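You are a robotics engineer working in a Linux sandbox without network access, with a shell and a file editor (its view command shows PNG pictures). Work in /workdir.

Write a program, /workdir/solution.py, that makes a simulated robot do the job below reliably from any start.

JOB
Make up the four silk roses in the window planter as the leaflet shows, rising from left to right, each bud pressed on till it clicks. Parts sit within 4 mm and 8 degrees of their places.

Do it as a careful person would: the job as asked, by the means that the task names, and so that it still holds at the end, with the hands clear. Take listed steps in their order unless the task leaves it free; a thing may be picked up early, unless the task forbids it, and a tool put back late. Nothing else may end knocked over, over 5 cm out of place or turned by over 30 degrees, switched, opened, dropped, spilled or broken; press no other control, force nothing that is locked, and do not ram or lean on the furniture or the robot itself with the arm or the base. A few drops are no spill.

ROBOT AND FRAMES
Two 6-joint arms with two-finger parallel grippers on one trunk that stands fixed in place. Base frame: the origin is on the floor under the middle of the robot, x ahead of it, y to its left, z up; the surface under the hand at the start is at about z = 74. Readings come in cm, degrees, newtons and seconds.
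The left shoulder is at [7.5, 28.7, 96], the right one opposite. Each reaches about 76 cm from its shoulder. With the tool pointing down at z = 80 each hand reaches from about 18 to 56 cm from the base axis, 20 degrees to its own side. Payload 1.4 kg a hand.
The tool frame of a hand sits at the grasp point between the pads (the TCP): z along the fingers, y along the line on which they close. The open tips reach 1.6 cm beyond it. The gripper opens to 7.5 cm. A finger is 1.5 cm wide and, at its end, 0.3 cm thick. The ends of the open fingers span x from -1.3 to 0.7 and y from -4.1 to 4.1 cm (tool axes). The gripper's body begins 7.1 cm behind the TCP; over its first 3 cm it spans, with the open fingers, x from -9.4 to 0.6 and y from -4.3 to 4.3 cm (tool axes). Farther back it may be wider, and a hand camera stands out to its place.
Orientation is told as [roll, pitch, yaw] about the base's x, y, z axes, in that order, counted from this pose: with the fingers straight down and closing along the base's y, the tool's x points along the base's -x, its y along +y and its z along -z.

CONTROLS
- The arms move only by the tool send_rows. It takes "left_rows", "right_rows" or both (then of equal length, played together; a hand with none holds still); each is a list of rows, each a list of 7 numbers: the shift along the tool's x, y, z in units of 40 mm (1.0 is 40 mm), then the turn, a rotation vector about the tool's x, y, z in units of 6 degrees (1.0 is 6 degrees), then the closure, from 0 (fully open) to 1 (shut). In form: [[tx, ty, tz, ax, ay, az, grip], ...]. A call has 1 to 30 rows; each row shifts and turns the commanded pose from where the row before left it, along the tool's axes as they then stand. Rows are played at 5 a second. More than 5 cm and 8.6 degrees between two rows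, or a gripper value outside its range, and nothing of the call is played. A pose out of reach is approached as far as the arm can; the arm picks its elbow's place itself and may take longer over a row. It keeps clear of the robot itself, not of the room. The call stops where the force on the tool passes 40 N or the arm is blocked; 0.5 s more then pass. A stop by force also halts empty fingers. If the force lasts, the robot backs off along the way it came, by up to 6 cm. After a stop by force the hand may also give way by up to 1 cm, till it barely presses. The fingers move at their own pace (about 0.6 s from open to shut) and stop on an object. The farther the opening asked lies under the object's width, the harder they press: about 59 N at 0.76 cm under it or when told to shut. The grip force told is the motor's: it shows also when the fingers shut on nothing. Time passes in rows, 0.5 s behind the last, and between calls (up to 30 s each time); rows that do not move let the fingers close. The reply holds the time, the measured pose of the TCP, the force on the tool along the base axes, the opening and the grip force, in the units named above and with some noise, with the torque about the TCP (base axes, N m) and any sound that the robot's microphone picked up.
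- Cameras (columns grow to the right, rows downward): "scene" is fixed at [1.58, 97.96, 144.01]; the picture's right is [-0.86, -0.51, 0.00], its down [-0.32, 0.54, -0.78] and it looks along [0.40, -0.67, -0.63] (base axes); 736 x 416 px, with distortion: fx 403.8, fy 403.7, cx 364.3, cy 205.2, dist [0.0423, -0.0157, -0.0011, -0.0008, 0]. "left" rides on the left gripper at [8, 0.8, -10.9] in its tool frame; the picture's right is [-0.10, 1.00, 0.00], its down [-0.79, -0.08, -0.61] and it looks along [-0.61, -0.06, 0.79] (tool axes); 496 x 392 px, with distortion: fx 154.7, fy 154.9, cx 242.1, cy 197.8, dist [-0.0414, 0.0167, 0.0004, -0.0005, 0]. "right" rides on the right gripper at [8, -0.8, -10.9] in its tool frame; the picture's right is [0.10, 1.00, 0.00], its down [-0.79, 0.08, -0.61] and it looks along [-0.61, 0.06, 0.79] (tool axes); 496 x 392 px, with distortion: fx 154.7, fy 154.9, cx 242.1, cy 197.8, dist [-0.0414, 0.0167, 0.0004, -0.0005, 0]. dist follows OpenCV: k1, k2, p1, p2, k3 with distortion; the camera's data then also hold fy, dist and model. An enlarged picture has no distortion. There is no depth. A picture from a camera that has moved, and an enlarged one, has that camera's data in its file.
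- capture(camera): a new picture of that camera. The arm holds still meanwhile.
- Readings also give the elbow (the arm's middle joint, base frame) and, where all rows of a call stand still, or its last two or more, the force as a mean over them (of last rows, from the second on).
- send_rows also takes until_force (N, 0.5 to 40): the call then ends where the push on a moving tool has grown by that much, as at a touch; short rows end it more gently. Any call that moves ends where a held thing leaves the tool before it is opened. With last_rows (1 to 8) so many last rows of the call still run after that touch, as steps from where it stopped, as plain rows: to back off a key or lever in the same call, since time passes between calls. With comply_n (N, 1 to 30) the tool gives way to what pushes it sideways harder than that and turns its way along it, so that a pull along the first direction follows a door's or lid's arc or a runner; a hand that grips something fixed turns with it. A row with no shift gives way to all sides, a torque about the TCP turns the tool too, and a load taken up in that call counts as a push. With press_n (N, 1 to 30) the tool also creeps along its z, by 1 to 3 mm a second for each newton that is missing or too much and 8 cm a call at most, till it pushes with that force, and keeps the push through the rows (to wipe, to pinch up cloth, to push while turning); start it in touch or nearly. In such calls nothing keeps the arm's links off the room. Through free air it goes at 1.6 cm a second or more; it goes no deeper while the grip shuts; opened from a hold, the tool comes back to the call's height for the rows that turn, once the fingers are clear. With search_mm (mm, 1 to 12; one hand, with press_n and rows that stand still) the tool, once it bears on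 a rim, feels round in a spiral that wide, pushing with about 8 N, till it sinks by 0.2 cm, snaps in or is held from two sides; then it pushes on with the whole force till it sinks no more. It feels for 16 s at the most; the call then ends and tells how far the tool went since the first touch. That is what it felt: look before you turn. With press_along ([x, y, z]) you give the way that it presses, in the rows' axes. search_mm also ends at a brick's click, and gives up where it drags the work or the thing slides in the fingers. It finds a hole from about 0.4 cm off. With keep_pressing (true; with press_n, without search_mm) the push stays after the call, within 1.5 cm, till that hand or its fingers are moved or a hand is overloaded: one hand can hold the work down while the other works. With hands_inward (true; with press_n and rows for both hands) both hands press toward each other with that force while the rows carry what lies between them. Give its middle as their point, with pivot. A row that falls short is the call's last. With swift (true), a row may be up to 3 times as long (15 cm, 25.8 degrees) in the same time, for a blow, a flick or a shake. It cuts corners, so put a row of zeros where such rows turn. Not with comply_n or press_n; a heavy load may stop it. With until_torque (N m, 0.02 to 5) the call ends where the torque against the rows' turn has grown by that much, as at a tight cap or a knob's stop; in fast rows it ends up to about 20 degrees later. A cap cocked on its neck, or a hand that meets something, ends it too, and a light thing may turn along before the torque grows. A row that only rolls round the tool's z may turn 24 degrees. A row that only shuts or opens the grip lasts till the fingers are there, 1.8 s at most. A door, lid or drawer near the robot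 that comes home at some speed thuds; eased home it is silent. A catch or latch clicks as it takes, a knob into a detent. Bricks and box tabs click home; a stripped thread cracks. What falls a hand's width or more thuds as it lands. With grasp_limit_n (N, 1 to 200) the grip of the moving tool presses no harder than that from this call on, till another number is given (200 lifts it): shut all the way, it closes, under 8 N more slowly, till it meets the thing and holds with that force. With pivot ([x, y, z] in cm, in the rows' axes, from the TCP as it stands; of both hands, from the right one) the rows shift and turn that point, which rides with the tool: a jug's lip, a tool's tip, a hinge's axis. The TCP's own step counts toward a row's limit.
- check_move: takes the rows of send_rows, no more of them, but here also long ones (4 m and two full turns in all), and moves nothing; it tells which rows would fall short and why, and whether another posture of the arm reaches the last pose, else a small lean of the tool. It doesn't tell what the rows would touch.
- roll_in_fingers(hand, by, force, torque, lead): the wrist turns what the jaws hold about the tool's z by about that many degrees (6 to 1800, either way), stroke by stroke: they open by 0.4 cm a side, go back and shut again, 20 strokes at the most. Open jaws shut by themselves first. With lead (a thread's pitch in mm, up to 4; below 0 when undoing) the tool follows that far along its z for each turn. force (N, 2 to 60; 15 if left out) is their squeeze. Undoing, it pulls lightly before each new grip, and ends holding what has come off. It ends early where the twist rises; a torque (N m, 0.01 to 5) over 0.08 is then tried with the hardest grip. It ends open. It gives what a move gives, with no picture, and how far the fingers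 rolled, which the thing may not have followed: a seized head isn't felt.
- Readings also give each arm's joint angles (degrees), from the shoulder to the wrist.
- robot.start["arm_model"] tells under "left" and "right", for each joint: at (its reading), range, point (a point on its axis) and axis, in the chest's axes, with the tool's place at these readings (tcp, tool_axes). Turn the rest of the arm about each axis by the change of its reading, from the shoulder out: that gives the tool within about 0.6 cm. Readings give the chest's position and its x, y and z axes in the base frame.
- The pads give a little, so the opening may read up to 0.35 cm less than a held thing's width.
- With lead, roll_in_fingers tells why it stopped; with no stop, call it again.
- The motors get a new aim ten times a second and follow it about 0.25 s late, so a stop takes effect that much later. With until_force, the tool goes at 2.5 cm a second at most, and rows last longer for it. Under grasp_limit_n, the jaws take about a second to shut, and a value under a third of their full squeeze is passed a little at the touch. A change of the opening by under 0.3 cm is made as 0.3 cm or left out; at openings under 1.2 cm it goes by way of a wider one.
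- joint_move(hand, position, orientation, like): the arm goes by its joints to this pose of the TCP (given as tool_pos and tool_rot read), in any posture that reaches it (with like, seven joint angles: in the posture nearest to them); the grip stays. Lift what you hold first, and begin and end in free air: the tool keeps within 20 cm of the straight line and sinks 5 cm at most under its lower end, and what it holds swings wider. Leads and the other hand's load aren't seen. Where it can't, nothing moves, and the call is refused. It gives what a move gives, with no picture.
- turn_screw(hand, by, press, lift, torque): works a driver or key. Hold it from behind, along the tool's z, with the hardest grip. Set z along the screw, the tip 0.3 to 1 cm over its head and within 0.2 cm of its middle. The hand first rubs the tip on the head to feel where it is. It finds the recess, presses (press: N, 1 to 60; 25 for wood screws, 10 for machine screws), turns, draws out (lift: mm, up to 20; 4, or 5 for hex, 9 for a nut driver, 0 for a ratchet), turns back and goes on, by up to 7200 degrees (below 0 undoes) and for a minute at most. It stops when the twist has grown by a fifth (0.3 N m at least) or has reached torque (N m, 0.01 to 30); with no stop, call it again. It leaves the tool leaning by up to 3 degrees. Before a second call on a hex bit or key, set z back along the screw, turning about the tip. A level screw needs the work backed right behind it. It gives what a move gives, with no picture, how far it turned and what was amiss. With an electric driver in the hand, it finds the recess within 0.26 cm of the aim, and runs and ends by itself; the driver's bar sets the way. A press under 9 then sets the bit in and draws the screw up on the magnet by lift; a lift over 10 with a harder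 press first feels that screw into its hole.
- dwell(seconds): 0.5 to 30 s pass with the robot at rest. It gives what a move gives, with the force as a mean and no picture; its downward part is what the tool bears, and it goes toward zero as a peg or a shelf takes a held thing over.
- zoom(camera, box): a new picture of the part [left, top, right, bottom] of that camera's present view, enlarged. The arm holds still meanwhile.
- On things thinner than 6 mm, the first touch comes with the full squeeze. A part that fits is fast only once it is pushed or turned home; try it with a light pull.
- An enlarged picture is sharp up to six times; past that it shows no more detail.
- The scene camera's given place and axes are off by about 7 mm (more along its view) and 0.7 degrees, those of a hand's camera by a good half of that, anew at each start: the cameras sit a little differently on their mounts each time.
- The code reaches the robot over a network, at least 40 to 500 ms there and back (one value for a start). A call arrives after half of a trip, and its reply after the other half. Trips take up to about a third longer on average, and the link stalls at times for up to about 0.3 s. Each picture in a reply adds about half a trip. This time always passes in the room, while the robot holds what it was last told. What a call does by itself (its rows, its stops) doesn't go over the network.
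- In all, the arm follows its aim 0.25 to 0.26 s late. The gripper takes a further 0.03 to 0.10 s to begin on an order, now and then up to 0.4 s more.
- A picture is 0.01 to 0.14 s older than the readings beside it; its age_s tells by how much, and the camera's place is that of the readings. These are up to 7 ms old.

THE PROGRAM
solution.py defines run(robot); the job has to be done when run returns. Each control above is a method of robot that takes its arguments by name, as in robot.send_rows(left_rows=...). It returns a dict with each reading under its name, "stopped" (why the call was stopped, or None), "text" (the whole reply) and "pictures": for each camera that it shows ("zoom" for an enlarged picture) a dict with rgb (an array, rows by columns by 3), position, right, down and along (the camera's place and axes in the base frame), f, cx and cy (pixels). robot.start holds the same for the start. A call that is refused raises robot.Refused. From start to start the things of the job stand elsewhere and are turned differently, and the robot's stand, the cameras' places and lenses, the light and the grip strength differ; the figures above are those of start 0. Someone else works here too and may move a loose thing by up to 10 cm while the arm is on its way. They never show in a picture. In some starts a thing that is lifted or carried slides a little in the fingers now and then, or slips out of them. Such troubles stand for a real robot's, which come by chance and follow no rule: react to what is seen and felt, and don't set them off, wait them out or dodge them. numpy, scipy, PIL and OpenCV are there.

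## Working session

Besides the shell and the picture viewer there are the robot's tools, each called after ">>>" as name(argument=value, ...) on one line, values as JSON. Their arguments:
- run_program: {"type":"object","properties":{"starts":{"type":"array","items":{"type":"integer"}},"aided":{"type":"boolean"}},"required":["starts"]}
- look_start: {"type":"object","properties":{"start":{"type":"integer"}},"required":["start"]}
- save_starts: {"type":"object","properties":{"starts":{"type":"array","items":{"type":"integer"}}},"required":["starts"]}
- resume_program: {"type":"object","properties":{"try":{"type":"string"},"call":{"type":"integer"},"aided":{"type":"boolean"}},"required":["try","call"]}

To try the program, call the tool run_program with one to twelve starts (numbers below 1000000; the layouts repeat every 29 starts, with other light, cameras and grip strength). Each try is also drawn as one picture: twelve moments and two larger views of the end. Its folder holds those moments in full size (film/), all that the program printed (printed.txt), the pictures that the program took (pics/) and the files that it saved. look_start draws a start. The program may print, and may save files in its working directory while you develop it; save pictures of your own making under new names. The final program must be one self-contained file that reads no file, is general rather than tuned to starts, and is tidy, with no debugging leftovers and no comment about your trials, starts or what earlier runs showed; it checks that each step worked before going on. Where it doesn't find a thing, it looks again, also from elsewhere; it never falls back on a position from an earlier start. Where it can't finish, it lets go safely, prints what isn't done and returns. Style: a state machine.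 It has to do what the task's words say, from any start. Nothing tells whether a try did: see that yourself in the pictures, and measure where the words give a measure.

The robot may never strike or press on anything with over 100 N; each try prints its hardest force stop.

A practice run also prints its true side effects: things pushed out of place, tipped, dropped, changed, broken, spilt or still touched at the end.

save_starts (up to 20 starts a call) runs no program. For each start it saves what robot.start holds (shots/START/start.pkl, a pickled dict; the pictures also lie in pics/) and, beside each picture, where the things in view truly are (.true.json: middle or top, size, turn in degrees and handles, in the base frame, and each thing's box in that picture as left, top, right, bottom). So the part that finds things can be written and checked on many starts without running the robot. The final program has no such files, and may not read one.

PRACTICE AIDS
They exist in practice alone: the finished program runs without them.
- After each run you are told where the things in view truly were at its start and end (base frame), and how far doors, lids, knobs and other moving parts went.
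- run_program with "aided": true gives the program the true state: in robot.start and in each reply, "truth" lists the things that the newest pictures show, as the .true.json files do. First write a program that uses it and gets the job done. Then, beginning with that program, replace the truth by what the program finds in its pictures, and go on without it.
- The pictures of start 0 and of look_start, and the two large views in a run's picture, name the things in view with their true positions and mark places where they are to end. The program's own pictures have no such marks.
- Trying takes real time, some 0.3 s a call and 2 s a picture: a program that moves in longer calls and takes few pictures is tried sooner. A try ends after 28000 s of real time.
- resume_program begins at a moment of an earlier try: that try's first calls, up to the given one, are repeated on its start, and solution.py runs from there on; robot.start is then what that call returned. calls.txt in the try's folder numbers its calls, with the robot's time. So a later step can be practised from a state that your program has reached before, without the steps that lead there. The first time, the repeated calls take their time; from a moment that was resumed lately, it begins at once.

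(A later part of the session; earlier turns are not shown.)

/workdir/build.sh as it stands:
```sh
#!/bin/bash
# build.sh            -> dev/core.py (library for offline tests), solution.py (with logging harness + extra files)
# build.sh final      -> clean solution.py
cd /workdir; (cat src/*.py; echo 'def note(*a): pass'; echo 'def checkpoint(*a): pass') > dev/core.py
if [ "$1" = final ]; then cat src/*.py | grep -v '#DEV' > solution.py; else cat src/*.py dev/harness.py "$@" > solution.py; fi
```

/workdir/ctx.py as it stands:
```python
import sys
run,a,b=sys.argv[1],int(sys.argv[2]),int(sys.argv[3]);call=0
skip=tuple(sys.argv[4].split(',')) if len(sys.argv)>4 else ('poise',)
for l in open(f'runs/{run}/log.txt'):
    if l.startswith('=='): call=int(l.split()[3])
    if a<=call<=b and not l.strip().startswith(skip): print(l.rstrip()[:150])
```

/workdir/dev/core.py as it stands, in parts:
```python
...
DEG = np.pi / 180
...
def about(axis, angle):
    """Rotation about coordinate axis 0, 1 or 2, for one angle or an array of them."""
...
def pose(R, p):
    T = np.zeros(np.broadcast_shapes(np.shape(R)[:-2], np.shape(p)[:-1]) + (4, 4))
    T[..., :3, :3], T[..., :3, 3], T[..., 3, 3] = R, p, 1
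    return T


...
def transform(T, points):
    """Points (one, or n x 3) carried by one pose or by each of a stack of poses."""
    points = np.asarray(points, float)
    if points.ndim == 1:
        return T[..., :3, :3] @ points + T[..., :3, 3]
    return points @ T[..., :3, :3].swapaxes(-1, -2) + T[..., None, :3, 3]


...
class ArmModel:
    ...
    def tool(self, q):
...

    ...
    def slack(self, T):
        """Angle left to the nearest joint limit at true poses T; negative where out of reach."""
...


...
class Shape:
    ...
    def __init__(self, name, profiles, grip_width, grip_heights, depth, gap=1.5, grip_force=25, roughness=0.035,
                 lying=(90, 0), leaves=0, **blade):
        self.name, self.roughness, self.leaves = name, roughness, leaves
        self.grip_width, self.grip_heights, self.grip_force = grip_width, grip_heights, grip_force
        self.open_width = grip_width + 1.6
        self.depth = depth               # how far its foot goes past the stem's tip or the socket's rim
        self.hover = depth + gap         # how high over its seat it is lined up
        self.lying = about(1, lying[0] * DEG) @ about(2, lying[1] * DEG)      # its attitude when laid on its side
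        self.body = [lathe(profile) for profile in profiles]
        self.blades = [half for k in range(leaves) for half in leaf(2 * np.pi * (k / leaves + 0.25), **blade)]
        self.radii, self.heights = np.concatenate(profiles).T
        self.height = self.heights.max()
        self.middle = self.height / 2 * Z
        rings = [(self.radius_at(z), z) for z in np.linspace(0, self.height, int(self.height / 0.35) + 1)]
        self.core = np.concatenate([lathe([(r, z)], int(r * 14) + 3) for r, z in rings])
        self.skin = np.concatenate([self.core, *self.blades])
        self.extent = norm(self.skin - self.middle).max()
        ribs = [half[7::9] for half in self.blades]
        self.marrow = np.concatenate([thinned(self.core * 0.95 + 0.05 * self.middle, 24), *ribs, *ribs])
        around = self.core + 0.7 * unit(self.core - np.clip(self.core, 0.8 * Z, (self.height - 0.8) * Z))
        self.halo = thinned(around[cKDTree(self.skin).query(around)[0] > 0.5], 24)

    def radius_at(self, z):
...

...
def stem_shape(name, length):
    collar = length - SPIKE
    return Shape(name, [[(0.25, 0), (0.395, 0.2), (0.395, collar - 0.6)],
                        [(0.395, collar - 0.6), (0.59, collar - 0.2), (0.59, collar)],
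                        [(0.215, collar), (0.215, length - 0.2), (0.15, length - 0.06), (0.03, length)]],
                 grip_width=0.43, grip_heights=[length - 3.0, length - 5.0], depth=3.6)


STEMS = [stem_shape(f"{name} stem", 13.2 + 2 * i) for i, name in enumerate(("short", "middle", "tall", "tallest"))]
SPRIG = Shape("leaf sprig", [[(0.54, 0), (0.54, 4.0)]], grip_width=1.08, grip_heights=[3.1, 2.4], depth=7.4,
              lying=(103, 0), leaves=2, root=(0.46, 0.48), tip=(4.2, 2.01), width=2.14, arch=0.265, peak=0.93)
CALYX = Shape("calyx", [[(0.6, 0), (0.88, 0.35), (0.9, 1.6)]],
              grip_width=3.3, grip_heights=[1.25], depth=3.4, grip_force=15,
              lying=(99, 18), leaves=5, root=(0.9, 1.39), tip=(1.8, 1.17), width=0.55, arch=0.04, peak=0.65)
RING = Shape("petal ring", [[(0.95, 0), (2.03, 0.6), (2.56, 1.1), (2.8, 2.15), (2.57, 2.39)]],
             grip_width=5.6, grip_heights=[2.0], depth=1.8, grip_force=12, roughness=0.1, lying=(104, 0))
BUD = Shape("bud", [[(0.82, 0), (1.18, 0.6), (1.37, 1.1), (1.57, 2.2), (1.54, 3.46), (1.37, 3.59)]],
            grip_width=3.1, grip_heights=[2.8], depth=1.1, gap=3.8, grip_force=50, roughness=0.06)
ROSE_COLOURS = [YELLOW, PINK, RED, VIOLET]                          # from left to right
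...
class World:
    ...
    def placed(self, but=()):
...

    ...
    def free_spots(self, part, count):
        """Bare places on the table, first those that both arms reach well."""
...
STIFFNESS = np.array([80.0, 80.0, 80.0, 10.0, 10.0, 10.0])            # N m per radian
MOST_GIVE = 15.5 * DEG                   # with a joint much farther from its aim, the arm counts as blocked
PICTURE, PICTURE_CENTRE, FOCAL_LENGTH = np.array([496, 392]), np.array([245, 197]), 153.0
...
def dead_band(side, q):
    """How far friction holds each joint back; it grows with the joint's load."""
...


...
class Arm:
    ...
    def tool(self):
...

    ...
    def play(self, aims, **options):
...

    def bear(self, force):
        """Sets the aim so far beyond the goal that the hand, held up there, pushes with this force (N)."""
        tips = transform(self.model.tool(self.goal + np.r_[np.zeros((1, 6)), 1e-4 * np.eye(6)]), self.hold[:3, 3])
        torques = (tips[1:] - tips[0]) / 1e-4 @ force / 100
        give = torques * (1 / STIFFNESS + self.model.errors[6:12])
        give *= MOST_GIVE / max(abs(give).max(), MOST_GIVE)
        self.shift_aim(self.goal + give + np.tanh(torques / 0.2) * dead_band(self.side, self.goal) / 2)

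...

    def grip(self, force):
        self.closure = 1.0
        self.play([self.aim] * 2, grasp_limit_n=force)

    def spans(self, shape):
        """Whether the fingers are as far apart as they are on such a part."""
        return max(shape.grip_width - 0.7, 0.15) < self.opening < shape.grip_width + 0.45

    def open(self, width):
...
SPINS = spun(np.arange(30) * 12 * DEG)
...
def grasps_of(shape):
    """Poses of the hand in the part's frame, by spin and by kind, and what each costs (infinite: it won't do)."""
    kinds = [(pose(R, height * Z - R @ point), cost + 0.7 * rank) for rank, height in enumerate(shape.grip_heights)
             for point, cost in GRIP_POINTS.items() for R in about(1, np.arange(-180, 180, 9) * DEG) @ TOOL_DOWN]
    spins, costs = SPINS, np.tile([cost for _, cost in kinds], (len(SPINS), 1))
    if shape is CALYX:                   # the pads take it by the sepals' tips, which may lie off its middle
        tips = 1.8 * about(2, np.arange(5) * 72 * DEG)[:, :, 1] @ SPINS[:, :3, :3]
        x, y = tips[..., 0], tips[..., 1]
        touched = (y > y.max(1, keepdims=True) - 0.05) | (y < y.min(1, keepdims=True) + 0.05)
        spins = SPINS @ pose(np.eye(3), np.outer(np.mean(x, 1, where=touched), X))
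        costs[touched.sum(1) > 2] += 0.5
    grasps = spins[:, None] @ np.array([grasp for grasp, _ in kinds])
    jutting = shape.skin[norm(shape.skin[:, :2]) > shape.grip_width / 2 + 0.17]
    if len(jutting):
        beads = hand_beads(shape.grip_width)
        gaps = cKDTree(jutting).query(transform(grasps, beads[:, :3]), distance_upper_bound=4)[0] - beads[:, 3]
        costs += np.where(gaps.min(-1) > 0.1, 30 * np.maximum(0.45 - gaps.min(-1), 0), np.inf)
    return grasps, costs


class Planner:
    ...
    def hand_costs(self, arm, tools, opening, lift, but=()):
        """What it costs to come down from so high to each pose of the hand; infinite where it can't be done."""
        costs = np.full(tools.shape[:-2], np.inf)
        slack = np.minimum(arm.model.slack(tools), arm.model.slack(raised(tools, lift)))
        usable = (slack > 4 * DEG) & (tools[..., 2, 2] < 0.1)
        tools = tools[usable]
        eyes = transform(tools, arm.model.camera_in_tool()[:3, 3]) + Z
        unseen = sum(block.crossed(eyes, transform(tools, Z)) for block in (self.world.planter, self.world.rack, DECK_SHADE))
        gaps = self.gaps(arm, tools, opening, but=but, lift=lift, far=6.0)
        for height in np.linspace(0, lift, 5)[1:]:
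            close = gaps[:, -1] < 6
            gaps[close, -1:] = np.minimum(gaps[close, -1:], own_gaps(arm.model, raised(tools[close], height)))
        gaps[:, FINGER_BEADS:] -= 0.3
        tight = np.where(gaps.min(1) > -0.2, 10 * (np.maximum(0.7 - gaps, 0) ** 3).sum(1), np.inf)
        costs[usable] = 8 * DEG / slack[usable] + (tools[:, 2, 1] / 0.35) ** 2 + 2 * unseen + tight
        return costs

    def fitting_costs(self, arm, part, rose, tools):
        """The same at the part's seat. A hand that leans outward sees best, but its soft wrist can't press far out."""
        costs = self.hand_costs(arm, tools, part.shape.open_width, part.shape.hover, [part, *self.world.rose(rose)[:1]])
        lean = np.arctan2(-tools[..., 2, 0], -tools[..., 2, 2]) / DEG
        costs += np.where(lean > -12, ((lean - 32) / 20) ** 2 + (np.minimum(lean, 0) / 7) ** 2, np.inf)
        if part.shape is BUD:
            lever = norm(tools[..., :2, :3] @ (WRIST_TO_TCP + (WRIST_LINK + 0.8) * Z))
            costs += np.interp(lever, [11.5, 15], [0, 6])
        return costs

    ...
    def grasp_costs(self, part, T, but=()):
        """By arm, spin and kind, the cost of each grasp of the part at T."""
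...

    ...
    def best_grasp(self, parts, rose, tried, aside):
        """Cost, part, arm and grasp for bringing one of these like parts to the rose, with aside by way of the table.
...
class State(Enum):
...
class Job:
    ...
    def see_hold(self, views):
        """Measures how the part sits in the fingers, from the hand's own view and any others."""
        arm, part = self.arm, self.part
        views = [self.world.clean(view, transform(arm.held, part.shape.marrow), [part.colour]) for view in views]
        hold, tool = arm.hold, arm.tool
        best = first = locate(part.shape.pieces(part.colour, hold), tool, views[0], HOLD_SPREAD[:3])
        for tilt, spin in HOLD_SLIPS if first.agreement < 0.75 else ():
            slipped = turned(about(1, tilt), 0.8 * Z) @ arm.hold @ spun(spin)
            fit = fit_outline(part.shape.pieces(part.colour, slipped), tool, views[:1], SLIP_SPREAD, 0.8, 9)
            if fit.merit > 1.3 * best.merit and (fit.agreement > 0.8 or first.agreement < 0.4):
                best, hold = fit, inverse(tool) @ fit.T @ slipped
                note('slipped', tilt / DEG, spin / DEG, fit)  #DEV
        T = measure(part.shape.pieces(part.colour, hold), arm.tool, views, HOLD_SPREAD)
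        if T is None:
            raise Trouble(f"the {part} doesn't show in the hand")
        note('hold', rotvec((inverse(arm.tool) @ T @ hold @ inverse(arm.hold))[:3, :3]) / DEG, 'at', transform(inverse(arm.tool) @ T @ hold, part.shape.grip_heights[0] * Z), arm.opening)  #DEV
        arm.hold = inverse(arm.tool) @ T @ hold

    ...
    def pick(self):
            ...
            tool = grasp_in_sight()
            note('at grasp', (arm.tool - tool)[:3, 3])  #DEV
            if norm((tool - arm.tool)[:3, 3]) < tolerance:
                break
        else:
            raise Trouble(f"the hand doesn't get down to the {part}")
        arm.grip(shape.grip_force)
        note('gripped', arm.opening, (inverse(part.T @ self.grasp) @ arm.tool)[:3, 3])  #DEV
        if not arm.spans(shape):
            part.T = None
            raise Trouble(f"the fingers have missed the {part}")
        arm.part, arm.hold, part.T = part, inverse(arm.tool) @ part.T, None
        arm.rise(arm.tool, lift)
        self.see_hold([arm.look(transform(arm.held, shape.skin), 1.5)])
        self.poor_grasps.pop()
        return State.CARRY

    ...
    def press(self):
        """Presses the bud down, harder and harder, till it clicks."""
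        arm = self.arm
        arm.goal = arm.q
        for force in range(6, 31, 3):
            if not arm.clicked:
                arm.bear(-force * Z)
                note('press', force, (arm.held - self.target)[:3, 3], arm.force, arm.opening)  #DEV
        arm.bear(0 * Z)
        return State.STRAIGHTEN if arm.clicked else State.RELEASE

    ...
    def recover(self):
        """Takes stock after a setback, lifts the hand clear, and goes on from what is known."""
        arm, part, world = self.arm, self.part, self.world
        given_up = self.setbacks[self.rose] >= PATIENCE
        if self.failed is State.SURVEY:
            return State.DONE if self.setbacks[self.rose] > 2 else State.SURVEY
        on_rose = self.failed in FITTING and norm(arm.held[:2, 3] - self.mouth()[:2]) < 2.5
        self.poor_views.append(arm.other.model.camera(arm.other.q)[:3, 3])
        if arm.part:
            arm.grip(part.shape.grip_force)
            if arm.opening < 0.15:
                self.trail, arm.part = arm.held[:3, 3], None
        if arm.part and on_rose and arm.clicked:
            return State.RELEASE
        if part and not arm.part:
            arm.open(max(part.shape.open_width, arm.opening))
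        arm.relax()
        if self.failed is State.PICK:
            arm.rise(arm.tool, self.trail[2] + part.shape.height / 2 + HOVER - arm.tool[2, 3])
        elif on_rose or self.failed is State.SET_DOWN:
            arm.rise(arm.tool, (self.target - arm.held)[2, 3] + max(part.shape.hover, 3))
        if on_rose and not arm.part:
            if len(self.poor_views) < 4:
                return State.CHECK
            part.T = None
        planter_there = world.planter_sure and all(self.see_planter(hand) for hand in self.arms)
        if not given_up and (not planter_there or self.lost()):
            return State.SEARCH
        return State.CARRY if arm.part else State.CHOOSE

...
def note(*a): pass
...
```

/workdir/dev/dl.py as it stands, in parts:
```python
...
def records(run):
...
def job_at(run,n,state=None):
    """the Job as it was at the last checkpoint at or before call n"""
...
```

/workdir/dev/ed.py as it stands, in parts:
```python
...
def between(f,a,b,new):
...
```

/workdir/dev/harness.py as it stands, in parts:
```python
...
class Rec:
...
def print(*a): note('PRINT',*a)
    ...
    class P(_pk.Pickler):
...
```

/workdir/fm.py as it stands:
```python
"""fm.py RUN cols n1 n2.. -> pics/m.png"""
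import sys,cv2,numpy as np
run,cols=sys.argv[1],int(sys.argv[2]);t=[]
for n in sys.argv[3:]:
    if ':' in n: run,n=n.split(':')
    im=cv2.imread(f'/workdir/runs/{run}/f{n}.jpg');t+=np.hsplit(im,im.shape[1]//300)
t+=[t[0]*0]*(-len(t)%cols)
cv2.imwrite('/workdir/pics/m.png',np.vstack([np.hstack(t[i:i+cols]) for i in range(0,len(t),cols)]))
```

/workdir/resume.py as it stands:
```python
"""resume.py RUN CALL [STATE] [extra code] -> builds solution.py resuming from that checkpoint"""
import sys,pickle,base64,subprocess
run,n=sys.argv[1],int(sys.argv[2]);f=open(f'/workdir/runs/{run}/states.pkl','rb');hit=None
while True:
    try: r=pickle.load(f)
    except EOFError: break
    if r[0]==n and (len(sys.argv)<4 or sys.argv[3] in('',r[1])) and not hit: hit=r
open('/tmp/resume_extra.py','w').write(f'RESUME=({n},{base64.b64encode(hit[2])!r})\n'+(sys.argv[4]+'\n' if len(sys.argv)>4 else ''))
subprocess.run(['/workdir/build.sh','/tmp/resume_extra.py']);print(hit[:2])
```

```bash
cd /workdir && python - <<'E'
import sys;sys.path.insert(0,'dev');from ed import *
sub(25,"grip_heights=[length - 3.0, length - 5.0]","grip_heights={length - 3.0: 0, length - 5.0: 0.7}")
sub(25,"grip_heights=[3.1, 2.4]","grip_heights={3.1: 0, 2.4: 0.7}")
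sub(25,"grip_heights=[1.25]","grip_heights={1.25: 0, 0.5: 6}")
sub(25,"grip_heights=[2.0]","grip_heights={2.0: 0, 1.4: 6}")
sub(25,"grip_heights=[2.8]","grip_heights={2.8: 0}")
sub(25,"""        self.grip_width, self.grip_heights, self.grip_force = grip_width, grip_heights, grip_force
""","""        self.grip_width, self.grip_force = grip_width, grip_force
        self.grip_heights = grip_heights                            # where it may be gripped, each with its cost
""")
sub(70,"""cost + 0.7 * rank) for rank, height in enumerate(shape.grip_heights)""","""cost + extra) for height, extra in shape.grip_heights.items()""")
sub(80,"part.shape.grip_heights[0] * Z","max(part.shape.grip_heights) * Z")
sub(60,'''    def spans(self, shape):
        """Whether the fingers are as far apart as they are on such a part."""
        return max(shape.grip_width - 0.7, 0.15) < self.opening < shape.grip_width + 0.45
''','''    def spans(self, part):
        """Whether the fingers are as far apart as they are on the part; a fallen one may be held where it is slimmer."""
        shape = part.shape
        least = shape.grip_width if part.T[2, 2] > 0.7 else 2 * shape.radius_at(min(shape.grip_heights))
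        return max(least - 0.7, 0.15) < self.opening < shape.grip_width + 0.45
''')
sub(80,"arm.spans(shape)","arm.spans(part)")
sub(70,"            costs += np.interp(lever, [11.5, 15], [0, 6])","            costs += 0.2 * np.maximum(lever - 8.5, 0) ** 2")
sub(70,"usable = (slack > 4 * DEG) & (tools[..., 2, 2] < 0.1)","usable = (slack > 1.5 * DEG) & (tools[..., 2, 2] < 0.1)")
sub(70,"""        costs[usable] = 8 * DEG / slack[usable] + (tools[:, 2, 1] / 0.35) ** 2 + 2 * unseen + tight""","""        strained = 8 * DEG / slack[usable] + (4 * DEG / slack[usable]) ** 2
        costs[usable] = strained + (tools[:, 2, 1] / 0.35) ** 2 + 2 * unseen + tight""")
sub(80,"""        if arm.part and on_rose and arm.clicked:
            return State.RELEASE""","""        if arm.part and on_rose and arm.clicked:
            return State.STRAIGHTEN if self.failed in (State.THREAD, State.PRESS) else State.RELEASE""")
E
python resume.py 017_start39 880 PRESS '
def patch(job):
    arm=job.arm;arm.goal=arm.q
    try:
        for f in [6,9,12,13,14,14.5,15,15.5,16,16.5,17,17.5,18,19,20]:
            q=arm.q
            arm.bear(-f*Z)
            note("press",f,norm((forward(arm.side,arm.aim)-forward(arm.side,arm.q))[:3,3]),(arm.aim-arm.q)/DEG,arm.force,(arm.held-job.target)[:3,3],arm.clicked)
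            if arm.clicked: pass
    except Trouble as t: note(str(t),f)
    raise _Stop
'
```

```text
(880, 'PRESS')
```

>>> resume_program(try="017_start39", call=880)

```text
start 39: the program ran to its end; ended at 1813 s after 4 calls; force stops 0; side effects: posy bud3 is still touched; picture: runs/018_start39/film.png
truly, at the start (base frame, cm): window planter middle [54.4, 11.2, 76.5], turned -81.0 degrees; short rose stem middle [52.7, 36.8, 81.4], turned -75.0 degrees; leaf sprig middle [34.8, 29.0, 76.0], turned 108.0 degrees; rose calyx middle [31.3, 18.7, 74.8], turned -42.0 degrees; yellow petal ring middle [58.5, -11.4, 75.2], turned -33.0 degrees; middle rose stem middle [50.3, 45.5, 82.4], turned -75.0 degrees; leaf sprig middle [64.4, 43.4, 76.0], turned 119.0 degrees; rose calyx middle [34.9, 34.8, 74.8], turned -176.0 degrees; pink petal ring middle [30.6, -12.3, 75.2], turned 64.0 degrees; tall rose stem middle [53.8, 32.5, 83.4], turned -75.0 degrees; leaf sprig middle [39.4, 40.5, 77.2], turned 2.0 degrees; rose calyx middle [33.3, -22.2, 74.8], turned -101.0 degrees; red petal ring middle [52.2, -20.3, 75.2], turned -82.0 degrees; tallest rose stem middle [51.5, 41.1, 84.4], turned -75.0 degrees; leaf sprig middle [51.0, 57.4, 76.0], turned -44.0 degrees; rose calyx middle [43.4, 22.4, 74.8], turned -54.0 degrees
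truly, at the end (base frame, cm): window planter middle [54.4, 11.2, 76.5], turned -81.0 degrees; short rose stem middle [52.7, 23.0, 82.0], turned -109.0 degrees; leaf sprig middle [54.0, 15.2, 85.2], turned 152.0 degrees; rose calyx middle [56.5, -0.8, 92.0], turned -79.0 degrees; yellow petal ring middle [52.7, 23.0, 88.0], turned -15.0 degrees; middle rose stem middle [53.9, 15.2, 83.0], turned -120.0 degrees; leaf sprig middle [56.4, -0.6, 89.2], turned 144.0 degrees; rose calyx middle [52.6, 22.9, 86.0], turned -123.0 degrees; pink petal ring middle [54.0, 15.2, 90.0], turned 102.0 degrees; tall rose stem middle [55.1, 7.3, 84.0], turned -99.0 degrees; leaf sprig middle [55.2, 7.2, 87.2], turned -31.0 degrees; rose calyx middle [55.3, 7.1, 90.0], turned -71.0 degrees; red petal ring middle [55.2, 7.3, 92.0], turned -84.0 degrees; tallest rose stem middle [56.4, -0.6, 85.0], turned -148.0 degrees; leaf sprig middle [52.6, 23.0, 83.2], turned -30.0 degrees; rose calyx middle [53.9, 15.1, 88.0], turned -119.0 degrees
```

```bash
cd /workdir; cat runs/018_start39/log.txt | cut -c1-200; cd dev; python - <<'E'
from dl import *
R=records('018_start39');print(R[-1][2]['text'])
E
```

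```text
press 6 5.89 [-0.08  2.81  2.01  5.47 -0.2  -0.01] [3.  2.9 8.2] [ 0.18  0.03 -0.38] False
press 9 8.33 [ 0.06  4.12  2.69  8.04 -0.13  0.01] [-0.8  1.   9.4] [ 0.11 -0.12 -0.56] False
press 12 10.63 [ 0.05  5.52  3.37 10.21 -0.2  -0.  ] [-0.6  0.1 13.1] [-0.15 -0.25 -0.75] False
STOP time: 1812.9
left_tool_pos: [53.41, 7.45, 107.01]
left_tool_rot: [2.7, -71.8, -64.5]
left_ft_force: [0.9, 0.7, 0.2]
left_wrist_torque: [-0.01, 0.0, -0.04]
left_gripper_width: 7.46
left_finger_force: 0.0
left_joint angles: [13.7, 17.3, 0.0, 90.0, 8.9, 45.1, -20
the right arm was stopped: stopped in row 1 (right hand): the arm was blocked; the commanded pose is now the measured one 13
stopped by harness
END done 18 t 1812.90 cpu 1.25
time: 1812.9
left_tool_pos: [53.41, 7.45, 107.01]
left_tool_rot: [2.7, -71.8, -64.5]
left_ft_force: [0.9, 0.7, 0.2]
left_wrist_torque: [-0.01, 0.0, -0.04]
left_gripper_width: 7.46
left_finger_force: 0.0
left_joint angles: [13.7, 17.3, 0.0, 90.0, 8.9, 45.1, -20.0]
left_elbow: [15.58, 27.7, 121.22]
right_tool_pos: [55.9, -1.04, 97.46]
right_tool_rot: [-0.1, -46.5, 30.5]
right_ft_force: [-0.6, -0.5, 1.2]
right_wrist_torque: [0.04, -0.08, -0.01]
right_gripper_width: 3.05
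right_finger_force: 47.4
right_joint angles: [30.1, 37.5, 0.0, 65.7, 30.4, 89.8, -0.2]
right_elbow: [21.59, -20.88, 116.9]
right joints allow a turn about the tool's z of: [120.0, -120.0]
chest position: [0.0, 0.01, 96.01]
chest axes: [[1.0, 0.0, 0.0], [0.0, 1.0, 0.0], [0.0, 0.0, 1.0]]
stops so far: 3
stopped in row 1 (right hand): the arm was blocked; the commanded pose is now the measured one
```

```bash
cd /workdir && cat dev/t_blk.py; python resume.py 017_start39 880 PRESS '
def patch(job):
    arm=job.arm;arm.goal=arm.q
    def aim_for(f):
        out=[];s=arm.shift_aim;arm.shift_aim=out.append;arm.bear(-f*Z);del arm.shift_aim;return out[0]
    global MOST_GIVE
    MOST_GIVE=40*DEG
    try:
        arm.bear(-6*Z)
        for f in [12,14,16,18,21,24]:
            up=[aim_for(x) for x in np.linspace(6,f,8)]
            note("pulse",f,norm((forward(arm.side,up[-1])-forward(arm.side,arm.q))[:3,3]),(up[-1]-arm.q)/DEG)
            arm.play(up[1:]+[up[-1]]*2+up[::-1])
            note("after",arm.force,(arm.held-job.target)[:3,3],arm.clicked)
    except Trouble as t: note(str(t),f)
    raise _Stop
'
```

```text
from dl import *
for run in sorted(glob.glob('../runs/017*'))+sorted(glob.glob('../runs/016*')):
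    run=run.split('/')[-1];out=[]
    R=records(run);T={h:forward(h,rq(R[0][2],h)) for h in SHOULDER}
    for n,(name,kw,r) in enumerate(R):
        if name!='send_rows': continue
        h='left' if 'left_rows' in kw else 'right';rows=kw[h+'_rows']
        if r['stopped']: rows=rows[:int(r['stopped'].split('row ')[1].split()[0])]
        for row in rows:
            row=np.array(row);T[h]=T[h]@pose(rot(row[3:6]*6*DEG),row[:3]*4)
        q=rq(r,h);M=forward(h,q);blk='blocked' in str(r['stopped'])
        if blk or 'snap' in str(r.get('heard')):
            print(run[9:],n,h[0],'BLK' if blk else 'ok ',((joints_for(h,T[h])-q)/DEG).round(1),'pos',norm((T[h]-M)[:3,3]).round(1),'ang',(norm(rotvec(T[h][:3,:3].T@M[:3,:3]))/DEG).round(1),'Fz',r[h+'_ft_force'][2],'lever',norm(M[:2,:3]@(WRIST_TO_TCP+(WRIST_LINK+.8)*Z)).round(1))
        if r['stopped'] or 'out of reach' in r['text']: T[h]=M
(880, 'PRESS')
```

>>> resume_program(try="017_start39", call=880)

```text
start 39: the program ran to its end; ended at 1833 s after 7 calls; force stops 0; side effects: posy bud3 is still touched; picture: runs/019_start39/film.png
truly, at the start (base frame, cm): window planter middle [54.4, 11.2, 76.5], turned -81.0 degrees; short rose stem middle [52.7, 36.8, 81.4], turned -75.0 degrees; leaf sprig middle [34.8, 29.0, 76.0], turned 108.0 degrees; rose calyx middle [31.3, 18.7, 74.8], turned -42.0 degrees; yellow petal ring middle [58.5, -11.4, 75.2], turned -33.0 degrees; middle rose stem middle [50.3, 45.5, 82.4], turned -75.0 degrees; leaf sprig middle [64.4, 43.4, 76.0], turned 119.0 degrees; rose calyx middle [34.9, 34.8, 74.8], turned -176.0 degrees; pink petal ring middle [30.6, -12.3, 75.2], turned 64.0 degrees; tall rose stem middle [53.8, 32.5, 83.4], turned -75.0 degrees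; leaf sprig middle [39.4, 40.5, 77.2], turned 2.0 degrees; rose calyx middle [33.3, -22.2, 74.8], turned -101.0 degrees; red petal ring middle [52.2, -20.3, 75.2], turned -82.0 degrees; tallest rose stem middle [51.5, 41.1, 84.4], turned -75.0 degrees; leaf sprig middle [51.0, 57.4, 76.0], turned -44.0 degrees; rose calyx middle [43.4, 22.4, 74.8], turned -54.0 degrees
truly, at the end (base frame, cm): window planter middle [54.4, 11.2, 76.5], turned -81.0 degrees; short rose stem middle [52.7, 23.1, 82.0], turned -109.0 degrees; leaf sprig middle [53.9, 15.2, 85.2], turned 152.0 degrees; rose calyx middle [56.4, -0.9, 92.0], turned -74.0 degrees; yellow petal ring middle [52.7, 23.0, 88.0], turned -15.0 degrees; middle rose stem middle [53.8, 15.1, 83.0], turned -120.0 degrees; leaf sprig middle [56.3, -0.8, 89.2], turned 148.0 degrees; rose calyx middle [52.6, 22.9, 86.0], turned -123.0 degrees; pink petal ring middle [53.9, 15.2, 90.0], turned 102.0 degrees; tall rose stem middle [55.0, 7.2, 84.0], turned -99.0 degrees; leaf sprig middle [55.0, 7.2, 87.2], turned -31.0 degrees; rose calyx middle [55.1, 7.0, 90.0], turned -71.0 degrees; red petal ring middle [55.0, 7.2, 92.0], turned -84.0 degrees; tallest rose stem middle [56.3, -0.8, 85.0], turned -143.0 degrees; leaf sprig middle [52.6, 23.0, 83.2], turned -30.0 degrees; rose calyx middle [53.8, 15.0, 88.0], turned -119.0 degrees
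```

```bash
cd /workdir && cat runs/019_start39/log.txt | cut -c1-200 | grep -v "^left_"
```

```text
pulse 12 11.13 [-0.06  5.37  3.93 10.69 -0.29 -0.01]
after [-1.8  0.1  6. ] [ 0.17 -0.06 -0.41] False
pulse 14 12.76 [ 0.09  6.25  4.52 12.37 -0.1   0.02]
after [-1.9 -0.8  6.5] [ 0.11 -0.1  -0.4 ] False
pulse 16 14.39 [ 0.1   6.97  5.56 13.53 -0.13  0.02]
after [-0.7 -0.3  6.1] [ 0.15 -0.11 -0.43] False
pulse 18 15.98 [ 0.19  8.21  5.28 16.21 -0.    0.07]
SOUND heard: snap
after [0.1 1.  7.5] [ 0.1  -0.09 -0.5 ] True
pulse 21 18.26 [ 0.18  9.34  6.44 18.58 -0.08 -0.16]
after [-3.2 -0.8  1.6] [ 0.03 -0.14 -0.5 ] True
pulse 24 20.49 [ 0.16 10.39  8.   20.42 -0.25 -0.18]
after [-4.3 -2.   3.1] [-0.01 -0.23 -0.54] True
stopped by harness
END done 18 t 1833.20 cpu 0.48
```

```bash
cd /workdir && python - <<'E'
import sys;sys.path.insert(0,'dev');from ed import *
between(60,"    def bear(self, force):","    def grip(self, force):",'''    def push(self, force):
        """Leads the aim beyond the goal and back, so far that the hand, held up there, pushes with this force (N)."""
        tips = transform(self.model.tool(self.goal + np.r_[np.zeros((1, 6)), 1e-4 * np.eye(6)]), self.hold[:3, 3])
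        torques = (tips[1:] - tips[0]) / 1e-4 @ force / 100
        give = torques * (1 / STIFFNESS + self.model.errors[6:12])
        give *= MOST_GIVE / max(abs(give).max(), MOST_GIVE)
        give += np.tanh(torques / 0.2) * dead_band(self.side, self.goal) / 2
        self.play(self.goal + np.outer(STROKE, give))

    def relax(self):
        """Takes the aim back to where the hand is, so that it pushes on nothing."""
        self.goal = self.q
        self.play(np.linspace(self.aim, self.goal, int(abs(self.goal - self.aim).max() / DEG) + 2)[1:])

''')
sub(60,"MOST_GIVE = 15.5 * DEG                   # with a joint much farther from its aim, the arm counts as blocked",
"MOST_GIVE = 22 * DEG                     # how far a joint's aim may lead it in a push\nSTROKE = np.r_[np.linspace(0.1, 1, 10), 1, 1, np.linspace(1, 0, 10)]")
between(80,'''        arm = self.arm
        arm.goal = arm.q
        for force''',"        return State.STRAIGHTEN if arm.clicked",'''        arm = self.arm
        arm.goal = arm.q
        for force in range(12, 28, 3):
            if not arm.clicked:
                arm.push(-force * Z)
                note('press', force, (arm.held - self.target)[:3, 3], arm.force, arm.opening)  #DEV
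''')
E
grep -n "shift_aim\|\.bear" src/*.py; python resume.py 017_start8 500 CHOOSE 'STOP=lambda job,done: done>=12'; python ctx.py 017_start22 405 470 poise,planter,viewpoint | cut -c1-190
```

```text
(500, 'CHOOSE')
== CHECK call 405 t 785 cpu 80 done 8
 pair <0.90 7.9/8.2 d0.14 #217> <0.90 15.2/16.3 d0.12 #218> [0.04 0.16 0.1 ] [0.07 0.19 0.11] sight [ 12.08   0.18 -14.07]
 pair <0.83 9.4/10.7 d0.14 #219> <0.94 14.2/14.7 d0.14 #220> [-0.34  0.2   0.04] [-0.34  0.18  0.07] sight [ 12.13  20.49 -13.68]
 offset [ 0.04  0.03 -0.  ] res 0.00
 see <0.78 9.3/11.4 d0.13 #221> [0.04 0.17 0.09]
 see <0.79 10.7/13.2 d0.14 #222> [-0.33  0.12 -0.1 ]
 measure <0.80 9.2/11.3 10.5/12.9 d0.03 #223>
sits [ 0.04  0.03 -0.  ] [ 0.23 -0.25  2.26]
== CHOOSE call 407 t 785 cpu 80 done 9
choose calyx [43.71 -0.26 74.85] tilt 0.77 left 2.74
== PICK call 407 t 785 cpu 81 done 9
confirm <0.95 10.9/11.0 d0.17 #225> [ 0.06  0.22 -0.01]
confirm <0.94 11.0/11.2 d0.17 #226> [ 0.02 -0.07  0.01]
confirm <0.77 7.6/9.4 d0.20 #227> [ 0.08 -0.11 -0.02]
at grasp [-0.14  0.1   0.03]
gripped 3.32 [ 0.02  0.05 -0.05]
slipped 0.00 24.00 <0.67 5.9/8.4 d0.19 #228>
 see <0.66 5.8/8.3 d0.13 #229> [-0.  0.  0.]
 measure <0.67 5.9/8.4 d0.13 #230>
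hold [-25.25  12.28 -31.02] at [-0.73  0.16  1.22] 3.32
== CARRY call 418 t 808 cpu 82 done 9
carry True [50.19 17.94 87.19] [ 0. -0.  1.] [-23.94  20.87 112.06   8.53 -28.95 -27.17]
== AIM call 422 t 820 cpu 83 done 9
 see <0.75 6.8/8.6 d0.13 #232> [-0.09  0.02  0.1 ]
 see <0.77 1.7/1.7 d0.15 #233> [-0.2   0.14 -0.01]
 measure <0.74 7.2/9.8 1.6/1.7 d0.04 #234>
hold [-1.72 -6.77 -0.19] at [-0.72  0.2   1.06] 3.32
 pair <0.69 7.1/9.9 d0.13 #235> <0.96 12.0/12.0 d0.13 #236> [-0.05 -0.01  0.  ] [-0.01  0.11  0.17] sight [14.22  3.49 -9.06]
 pair <0.77 1.7/1.7 d0.15 #237> <0.97 15.7/15.8 d0.15 #238> [-0.2   0.14 -0.01] [-0.27  0.27  0.19] sight [ 25.09  32.16 -15.94]
 offset [-0.1   0.09  0.24] res 0.01
aim off [-0.02  0.15  0.2 ] 6.70
 see <0.77 7.7/9.4 d0.13 #239> [-0.02 -0.04 -0.01]
 see <0.81 2.2/2.2 d0.15 #240> [-0.17  0.13  0.02]
 measure <0.75 6.9/9.5 2.2/2.2 d0.04 #241>
hold [-1.69 -3.19  0.06] at [-0.67  0.16  1.03] 3.32
 pair <0.68 7.0/9.7 d0.12 #242> <0.95 12.0/12.1 d0.13 #243> [ 0.01  0.   -0.01] [-0.01  0.07  0.15] sight [ 14.05   3.21 -11.03]
 pair <0.81 2.2/2.2 d0.15 #244> <0.97 15.4/15.4 d0.15 #245> [-0.17  0.13  0.03] [-0.25  0.25  0.19] sight [ 25.11  32.17 -15.9 ]
 offset [-0.13  0.05  0.22] res 0.01
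aim off [ 0.05 -0.05 -0.13] 3.50
== THREAD call 430 t 835 cpu 83 done 9
thread -0.70 [ 0.03 -0.02 -0.05] [0.2 0.3 1.8]
thread -1.30 [ 0.1   0.06 -0.01] [-1.7  0.7  0.4]
thread -2.20 [0.08 0.01 0.05] [-0.3  0.7  0.9]
thread -3.70 [0.27 0.01 0.24] [ 0.  -0.8  2.5]
== RELEASE call 434 t 842 cpu 83 done 9
== CHECK call 437 t 846 cpu 83 done 9
 pair <0.46 4.1/8.3 d0.14 #246> <0.92 14.9/15.7 d0.12 #247> [-0.13  0.12 -0.19] [0.02 0.23 0.18] sight [ 13.6    3.18 -11.73]
 pair <0.51 4.5/8.3 d0.15 #248> <0.83 18.6/22.0 d0.15 #249> [-0.25  0.25  0.19] [-0.29  0.27  0.16] sight [ 25.14  32.16 -15.89]
 offset [0.03 0.08 0.15] res 0.11
 see <0.38 4.6/11.6 d0.14 #250> [0.05 0.18 0.18]
sits [0.03 0.08 0.15] None
PRINT check: the calyx doesn't show on its seat
== RECOVER call 439 t 846 cpu 83 done 9
== CHECK call 441 t 848 cpu 83 done 9
 pair <0.48 4.2/8.4 d0.14 #251> <0.94 13.9/14.3 d0.12 #252> [-0.14  0.05 -0.24] [-0.01  0.14  0.13] sight [ 13.58   3.31 -11.71]
 pair <0.49 4.5/8.8 d0.15 #253> <0.93 18.7/19.5 d0.14 #254> [0.06 0.07 0.33] [-0.01  0.05  0.16] sight [ 13.08  26.01 -14.21]
 offset [-0.01  0.06  0.08] res 0.15
 see <0.37 4.3/11.2 d0.14 #255> [-0.14  0.05 -0.24]
sits [-0.01  0.06  0.08] None
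PRINT check: the calyx doesn't show on its seat
== RECOVER call 444 t 850 cpu 84 done 9
== CHECK call 446 t 852 cpu 84 done 9
 pair <0.47 4.1/8.3 d0.14 #256> <0.92 13.7/14.4 d0.12 #257> [-0.14  0.03 -0.24] [-0.    0.13  0.12] sight [ 13.57   3.33 -11.72]
 pair <0.44 4.5/9.9 d0.15 #258> <0.87 15.3/17.1 d0.14 #259> [-0.22  0.24  0.12] [-0.27  0.26  0.14] sight [ 20.5   23.53 -15.23]
 offset [0.02 0.08 0.18] res 0.10
 see <0.38 4.6/11.8 d0.14 #260> [0.03 0.08 0.12]
sits [0.02 0.08 0.18] None
PRINT check: the calyx doesn't show on its seat
== RECOVER call 449 t 854 cpu 84 done 9
== CHECK call 451 t 856 cpu 84 done 9
 pair <0.48 4.1/8.1 d0.14 #261> <0.93 13.9/14.4 d0.12 #262> [-0.14  0.03 -0.25] [-0.    0.13  0.13] sight [ 13.54   3.34 -11.74]
 pair <0.59 2.5/3.8 d0.15 #263> <0.93 10.2/10.4 d0.14 #264> [-0.04  0.03  0.11] [-0.08  0.06  0.22] sight [ -6.94  33.99 -14.64]
 offset [-0.02  0.05  0.27] res 0.09
 see <0.39 4.8/11.8 d0.14 #265> [0.04 0.08 0.12]
sits [-0.02  0.05  0.27] None
PRINT check: the calyx doesn't show on its seat
== RECOVER call 454 t 860 cpu 84 done 9
== SEARCH call 458 t 862 cpu 84 done 9
```

>>> resume_program(try="017_start8", call=500)

```text
start 8: the program ran to its end; ended at 1642 s after 168 calls; force stops 0; side effects: none; picture: runs/020_start8/film.png
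truly, at the start (base frame, cm): window planter middle [41.0, 25.0, 76.5], turned -90.0 degrees; short rose stem middle [48.3, 53.6, 81.4], turned -98.0 degrees; leaf sprig middle [50.5, 71.5, 76.0], turned -13.0 degrees; rose calyx middle [23.1, 49.0, 74.8], turned -78.0 degrees; yellow petal ring middle [58.3, 3.2, 75.2], turned 52.0 degrees; middle rose stem middle [49.6, 62.5, 82.4], turned -98.0 degrees; leaf sprig middle [38.8, 60.2, 76.0], turned -5.0 degrees; rose calyx middle [20.9, 37.9, 76.0], turned -73.0 degrees; pink petal ring middle [43.1, 0.9, 75.2], turned -110.0 degrees; tall rose stem middle [47.7, 49.1, 83.4], turned -98.0 degrees; leaf sprig middle [33.6, 39.3, 76.0], turned -2.0 degrees; rose calyx middle [33.7, 16.9, 74.8], turned 82.0 degrees; red petal ring middle [32.1, -26.9, 75.2], turned -132.0 degrees; tallest rose stem middle [49.0, 58.0, 84.4], turned -98.0 degrees; leaf sprig middle [56.4, 52.1, 76.0], turned 9.0 degrees; rose calyx middle [49.9, 28.3, 74.8], turned -135.0 degrees
truly, at the end (base frame, cm): window planter middle [41.0, 25.0, 76.5], turned -90.0 degrees; short rose stem middle [41.0, 37.0, 82.0], turned -154.0 degrees; leaf sprig middle [41.0, 21.0, 87.2], turned -41.0 degrees; rose calyx middle [41.0, 12.8, 92.0], turned -143.0 degrees; yellow petal ring middle [58.3, 3.2, 75.2], turned 52.0 degrees; middle rose stem middle [41.0, 29.0, 83.0], turned -78.0 degrees; leaf sprig middle [41.0, 37.0, 83.2], turned -40.0 degrees; rose calyx middle [40.9, 21.0, 90.0], turned 180.0 degrees; pink petal ring middle [43.1, 0.9, 75.2], turned -110.0 degrees; tall rose stem middle [41.0, 21.0, 84.0], turned -177.0 degrees; leaf sprig middle [41.2, 12.9, 89.2], turned -42.0 degrees; rose calyx middle [41.1, 28.9, 88.0],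 turned -12.0 degrees; red petal ring middle [32.1, -26.9, 75.2], turned -132.0 degrees; tallest rose stem middle [41.1, 12.9, 85.0], turned -177.0 degrees; leaf sprig middle [41.0, 29.0, 85.2], turned -44.0 degrees; rose calyx middle [40.9, 37.1, 86.0], turned 156.0 degrees
```

```bash
cd /workdir && grep -E "^(choose|carry|PRINT|SOUND|hold|gripped|found|down|sits|slipped)" runs/020_start8/log.txt | cut -c1-170
```

```text
choose calyx [17.64 51.77 74.73] tilt 178.82 left 24.54
gripped 1.72 [-0.06 -0.07  0.19]
slipped 0.00 0.00 <0.86 7.4/8.1 d0.20 #5>
hold [-15.37  -6.24  29.74] at [-0.16  0.05  2.03] 1.72
carry False [44.76 -9.75 75.7 ] [ 0.31 -0.94 -0.16] [-36.15  56.48  82.4   -0.76  38.97   3.83]
down -0.30 0.10 [-2.1  1.3  3.3]
down -0.60 0.36 [-2.9  1.6  3.1]
down -0.90 0.63 [-2.9  2.1  3.4]
PRINT set_down: the calyx has not stayed as it was set down
found calyx [ 45.32 -13.26  74.93] 179.42 <0.78 8.8/13.0 10.7/12.5 8.0/10.2 10.7/12.5 d0.03 #11>
choose calyx [ 45.32 -13.26  74.93] tilt 179.42 right 23.81
gripped 3.32 [-0.06 -0.14  0.09]
hold [ 0.01 -0.14  0.49] at [-0.01  0.07  1.62] 3.32
carry False [ 41.8  -18.75  75.63] [ 0.31 -0.94 -0.16] [ 32.52  53.16  88.44  60.87  48.77 112.78]
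down -0.30 0.56 [-0.3  0.   4.1]
PRINT set_down: the calyx has not stayed as it was set down
found calyx [ 43.59 -21.58  74.88] 179.50 <0.80 11.1/11.8 10.0/12.0 5.1/10.8 11.1/11.8 d0.02 #21>
choose calyx [ 43.59 -21.58  74.88] tilt 179.50 right 21.96
gripped 3.30 [ 0.02 -0.01  0.12]
hold [-0.11 -0.09 -0.83] at [-0.27  0.01  1.55] 3.30
carry False [36.98 -5.54 75.63] [ 0.8  -0.58 -0.16] [ 50.01  37.49 113.75  19.38  42.67  90.21]
down -0.30 0.54 [-1.4 -1.5  3.9]
PRINT set_down: the calyx has not stayed as it was set down
found calyx [40.22 -7.44 74.91] 178.51 <0.74 7.0/11.1 8.9/13.4 11.1/13.8 11.3/13.2 d0.03 #31>
choose calyx [40.22 -7.44 74.91] tilt 178.51 right 21.51
gripped 3.34 [-0.12  0.15  0.01]
hold [ 0.63  0.69 -1.51] at [-0.03  0.11  1.69] 3.34
carry False [36.98 -5.54 75.63] [ 0.8  -0.58 -0.16] [ 50.74  42.41 103.4   33.22  44.66  87.95]
down -0.30 0.54 [-0.8 -1.8  3.7]
PRINT set_down: the calyx has not stayed as it was set down
found calyx [35.85 -5.03 74.89] 0.00 <0.72 9.9/12.1 10.5/12.4 7.6/9.8 3.9/9.4 d0.02 #41>
choose calyx [35.85 -5.03 74.89] tilt 0.00 left 1.74
gripped 3.34 [-0.04 -0.    0.05]
hold [-0.03  0.26 -0.39] at [-0.75 -0.06  0.99] 3.34
carry True [40.62 13.11 91.26] [0. 0. 1.] [-26.61   5.63 111.04  31.64   2.02   4.18]
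hold [-0.3  -0.25 -0.2 ] at [-0.74 -0.08  0.99] 3.34
sits [-0.01  0.03  0.01] [0.22 0.42 0.19]
```

```bash
cd /workdir && grep -h -E "^choose (calyx|.*ring)" runs/01*/log.txt | awk '{for(i=1;i<=NF;i++) if($i=="tilt" && $(i+1)>8) print}' | sort | uniq | head -30; grep -E "^found (calyx|.*ring)" runs/01*/log.txt | sed 's/<.*//' | awk '$NF>15 && $NF<170' | head; cat dev/t_inv.py; python fm.py 020_start8 4 5 8 18 28 38 2>&1 | tail -1
```

```text
choose calyx [17.59 51.76 74.63] tilt 177.06 left inf
choose calyx [17.6  51.73 74.59] tilt 178.27 left inf
choose calyx [17.61 51.78 74.74] tilt 179.23 left inf
choose calyx [17.63 51.71 74.67] tilt 177.69 left inf
choose calyx [17.63 51.76 74.69] tilt 178.17 left inf
choose calyx [17.63 51.78 74.66] tilt 175.69 left inf
choose calyx [17.64 51.77 74.73] tilt 178.82 left inf
choose calyx [17.64 51.79 74.76] tilt 176.50 left inf
choose calyx [17.65 51.78 74.67] tilt 177.31 left inf
choose calyx [17.66 51.77 74.73] tilt 176.40 left inf
choose calyx [17.66 51.78 74.68] tilt 177.39 left inf
choose calyx [17.7  51.76 74.65] tilt 179.77 left inf
choose calyx [17.7  51.77 74.71] tilt 177.74 left inf
choose calyx [17.73 51.8  74.72] tilt 178.41 left inf
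choose calyx [23.93 45.7  74.84] tilt 55.13 left 0.58
choose calyx [27.89 33.9  75.06] tilt 51.28 left 8.25
choose calyx [28.19 18.53 74.8 ] tilt 177.67 left inf
choose calyx [28.32 18.43 74.81] tilt 179.27 left inf
choose calyx [28.38 18.52 74.64] tilt 176.06 left inf
choose calyx [28.38 18.54 74.57] tilt 175.64 left inf
choose calyx [28.41 18.6  74.62] tilt 178.33 left inf
choose calyx [28.41 18.64 74.53] tilt 179.27 left inf
choose calyx [28.43 18.48 74.55] tilt 176.56 left inf
choose calyx [28.43 18.53 74.52] tilt 179.30 left inf
choose calyx [28.43 18.58 74.56] tilt 179.60 left inf
choose calyx [28.47 18.51 74.73] tilt 175.24 left inf
choose calyx [28.47 33.54 75.41] tilt 59.64 left 7.68
choose calyx [28.49 18.49 74.37] tilt 177.52 left inf
choose calyx [28.56 18.39 74.62] tilt 176.66 left inf
choose calyx [28.56 18.43 74.81] tilt 179.13 left inf
runs/013_start12/log.txt:found calyx [24.02 45.69 74.8 ] 54.28 
runs/013_start13/log.txt:found calyx [39.96  7.2  74.98] 52.25 
runs/013_start13/log.txt:found calyx [28.95 12.22 76.12] 91.59 
runs/013_start17/log.txt:found calyx [55.14 21.41 75.04] 52.91 
runs/013_start18/log.txt:found calyx [41.64 57.43 74.97] 42.36 
runs/013_start21/log.txt:found calyx [27.16 11.79 75.02] 54.54 
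runs/014_start1/log.txt:found calyx [34.07 46.43 74.79] 48.84 
runs/014_start6/log.txt:found calyx [62.11 30.98 74.86] 50.20 
runs/014_start6/log.txt:found calyx [61.69 31.14 74.8 ] 50.74 
runs/014_start8/log.txt:found calyx [48.09  6.48 74.76] 42.30 
from dl import *
loud()
run='016_start2';n=threads(run,['calyx'])[0][0];j=job_at(run,n-20,'CHOOSE');w=j.world;P=j.planner
c=[p for p in w.parts if p.shape is CALYX][1]
for shape,h in ((CALYX,1.6),(RING,2.39)):
  c=[p for p in w.parts if p.shape is shape][1]
  for spot in w.free_spots(c,3):
    old=c.T;c.T=pose(about(0,np.pi),spot+h*Z)
    for k in range(4):
        cost,part,arm,g=P.best_grasp([c],1,[],False);arm.part=c;arm.hold=inverse(g);here=P.grasp_costs(c,c.T).min();c.T=None
        if cost==np.inf: print('inf');break
        T,final=P.best_place(arm,1,False);arm.part=None;print(shape.name,spot,k,arm.side,round(cost,1),round(here,1),T[:3,3],T[:3,2],final);c.T=T
        if final: break
    c.T=old
run='016_start8';j=job_at(run,359);w=j.world;P=j.planner;c=j.lost()[0]
w.find_parts([view_at(run,n,j) for n in [362,364,367,370]],[c]);r=P.best_grasp([c],0,[],False);print(r[0],P.grasp_costs(c,c.T).min(),r[2].side,c.T@r[3])
```

```bash
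cd /workdir && python - <<'E'
import sys;sys.path.insert(0,'dev');from ed import *
sub(25,"lying=(99, 18)","lying=(81, 18)")
sub(25,"lying=(104, 0)","lying=(90, 0)")
E
./build.sh; cd dev; sed -i '/^run=.016_start8/,$d' t_inv.py; cat >> t_inv.py <<'E'
j=job_at('017_start8',500,'CHOOSE');W,P=j.world,j.planner
p=[p for p in W.placed() if p.shape.name=='calyx' and p.rose is None][0];print(P.best_grasp([p],3,[],False)[0])
E
time python t_inv.py
```

```text
inf
inf
inf
petal ring [39.1 -6.  74. ] 0 right 24.4 8.7 [ 40.94 -22.14  76.76] [-0.31  0.95  0.  ] False
petal ring [39.1 -6.  74. ] 1 right 1.7 0.2 [38.21 22.28 88.79] [ 0. -0.  1.] True
petal ring [ 40.57 -21.    74.  ] 0 right 24.4 8.7 [ 40.94 -22.14  76.76] [-0.31  0.95  0.  ] False
petal ring [ 40.57 -21.    74.  ] 1 right 1.7 0.2 [38.21 22.28 88.79] [ 0. -0.  1.] True
petal ring [31.71  3.   74.  ] 0 right 24.4 8.8 [ 40.94 -22.14  76.76] [-0.31  0.95  0.  ] False
petal ring [31.71  3.   74.  ] 1 right 1.7 0.2 [38.21 22.28 88.79] [ 0. -0.  1.] True
inf
real	8m24.470s
user	8m15.772s
sys	0m1.725s
```

```bash
cd /workdir/dev; cat > t_inv2.py <<'E'
from dl import *
j=job_at('017_start8',500,'CHOOSE');W,P=j.world,j.planner
p=[p for p in W.placed() if p.shape.name=='calyx' and p.rose is None][0];sh=p.shape
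spot=W.free_spots(p,1)[0]
print('up',P.grasp_costs(p,pose(about(0,np.pi),spot+1.6*Z),[p]).min((0,1)).reshape(4,40)[:,np.r_[34:40,0:7]].round(0))
for a in (99,95,91,87):
    C=[]
    for R in SPINS[::3,:3,:3]@about(1,a*DEG)@about(2,18*DEG):
        T=pose(R,spot-R@sh.middle*[1,1,0]-(sh.skin@R[2]).min()*Z);C.append(P.grasp_costs(p,T,[p]).min((0,1)))
    print(a,np.min(C,0).reshape(4,40)[:,np.r_[34:40,0:7]].round(0))
E
time python t_inv2.py
```

```text
up [[inf inf inf inf inf inf inf inf inf inf inf inf inf]
 [inf inf inf 27. 25. 24. 24. 25. 28. 34. inf inf inf]
 [inf 14. 14. 13. 12. 11. 10.  9.  9.  9. 12. inf inf]
 [inf  9.  9.  9.  9.  9.  9.  9.  9.  9. 10. inf inf]]
99 [[ 0.  0. inf inf inf inf inf inf inf  3.  0.  0.  0.]
 [ 3.  3. inf inf inf inf inf inf inf  3.  3.  3.  3.]
 [ 6.  6. inf inf inf inf inf inf inf  8.  6.  6.  6.]
 [ 9.  9. inf inf inf inf inf inf inf  9.  9.  9.  9.]]
95 [[ 0.  4. inf inf inf inf inf inf inf inf  0.  0.  0.]
 [ 3.  4. inf inf inf inf inf inf inf inf  3.  3.  3.]
 [ 6.  9. inf inf inf inf inf inf inf inf  6.  6.  6.]
 [ 9. 10. inf inf inf inf inf inf inf inf  9.  9.  9.]]
91 [[ 0. inf inf inf inf inf inf inf inf inf  1.  0.  0.]
 [ 3. inf inf inf inf inf inf inf inf inf  3.  3.  3.]
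 [ 6. inf inf inf inf inf inf inf inf inf  7.  6.  6.]
 [ 9. inf inf inf inf inf inf inf inf inf  9.  9.  9.]]
87 [[ 2. inf inf inf inf inf inf inf inf inf inf  0.  0.]
 [ 3. inf inf inf inf inf inf inf inf inf inf  3.  3.]
 [ 8. inf inf inf inf inf inf inf inf inf inf  6.  6.]
 [ 9. inf inf inf inf inf inf inf inf inf inf  9.  9.]]
real	0m28.400s
user	0m27.090s
sys	0m0.384s
```

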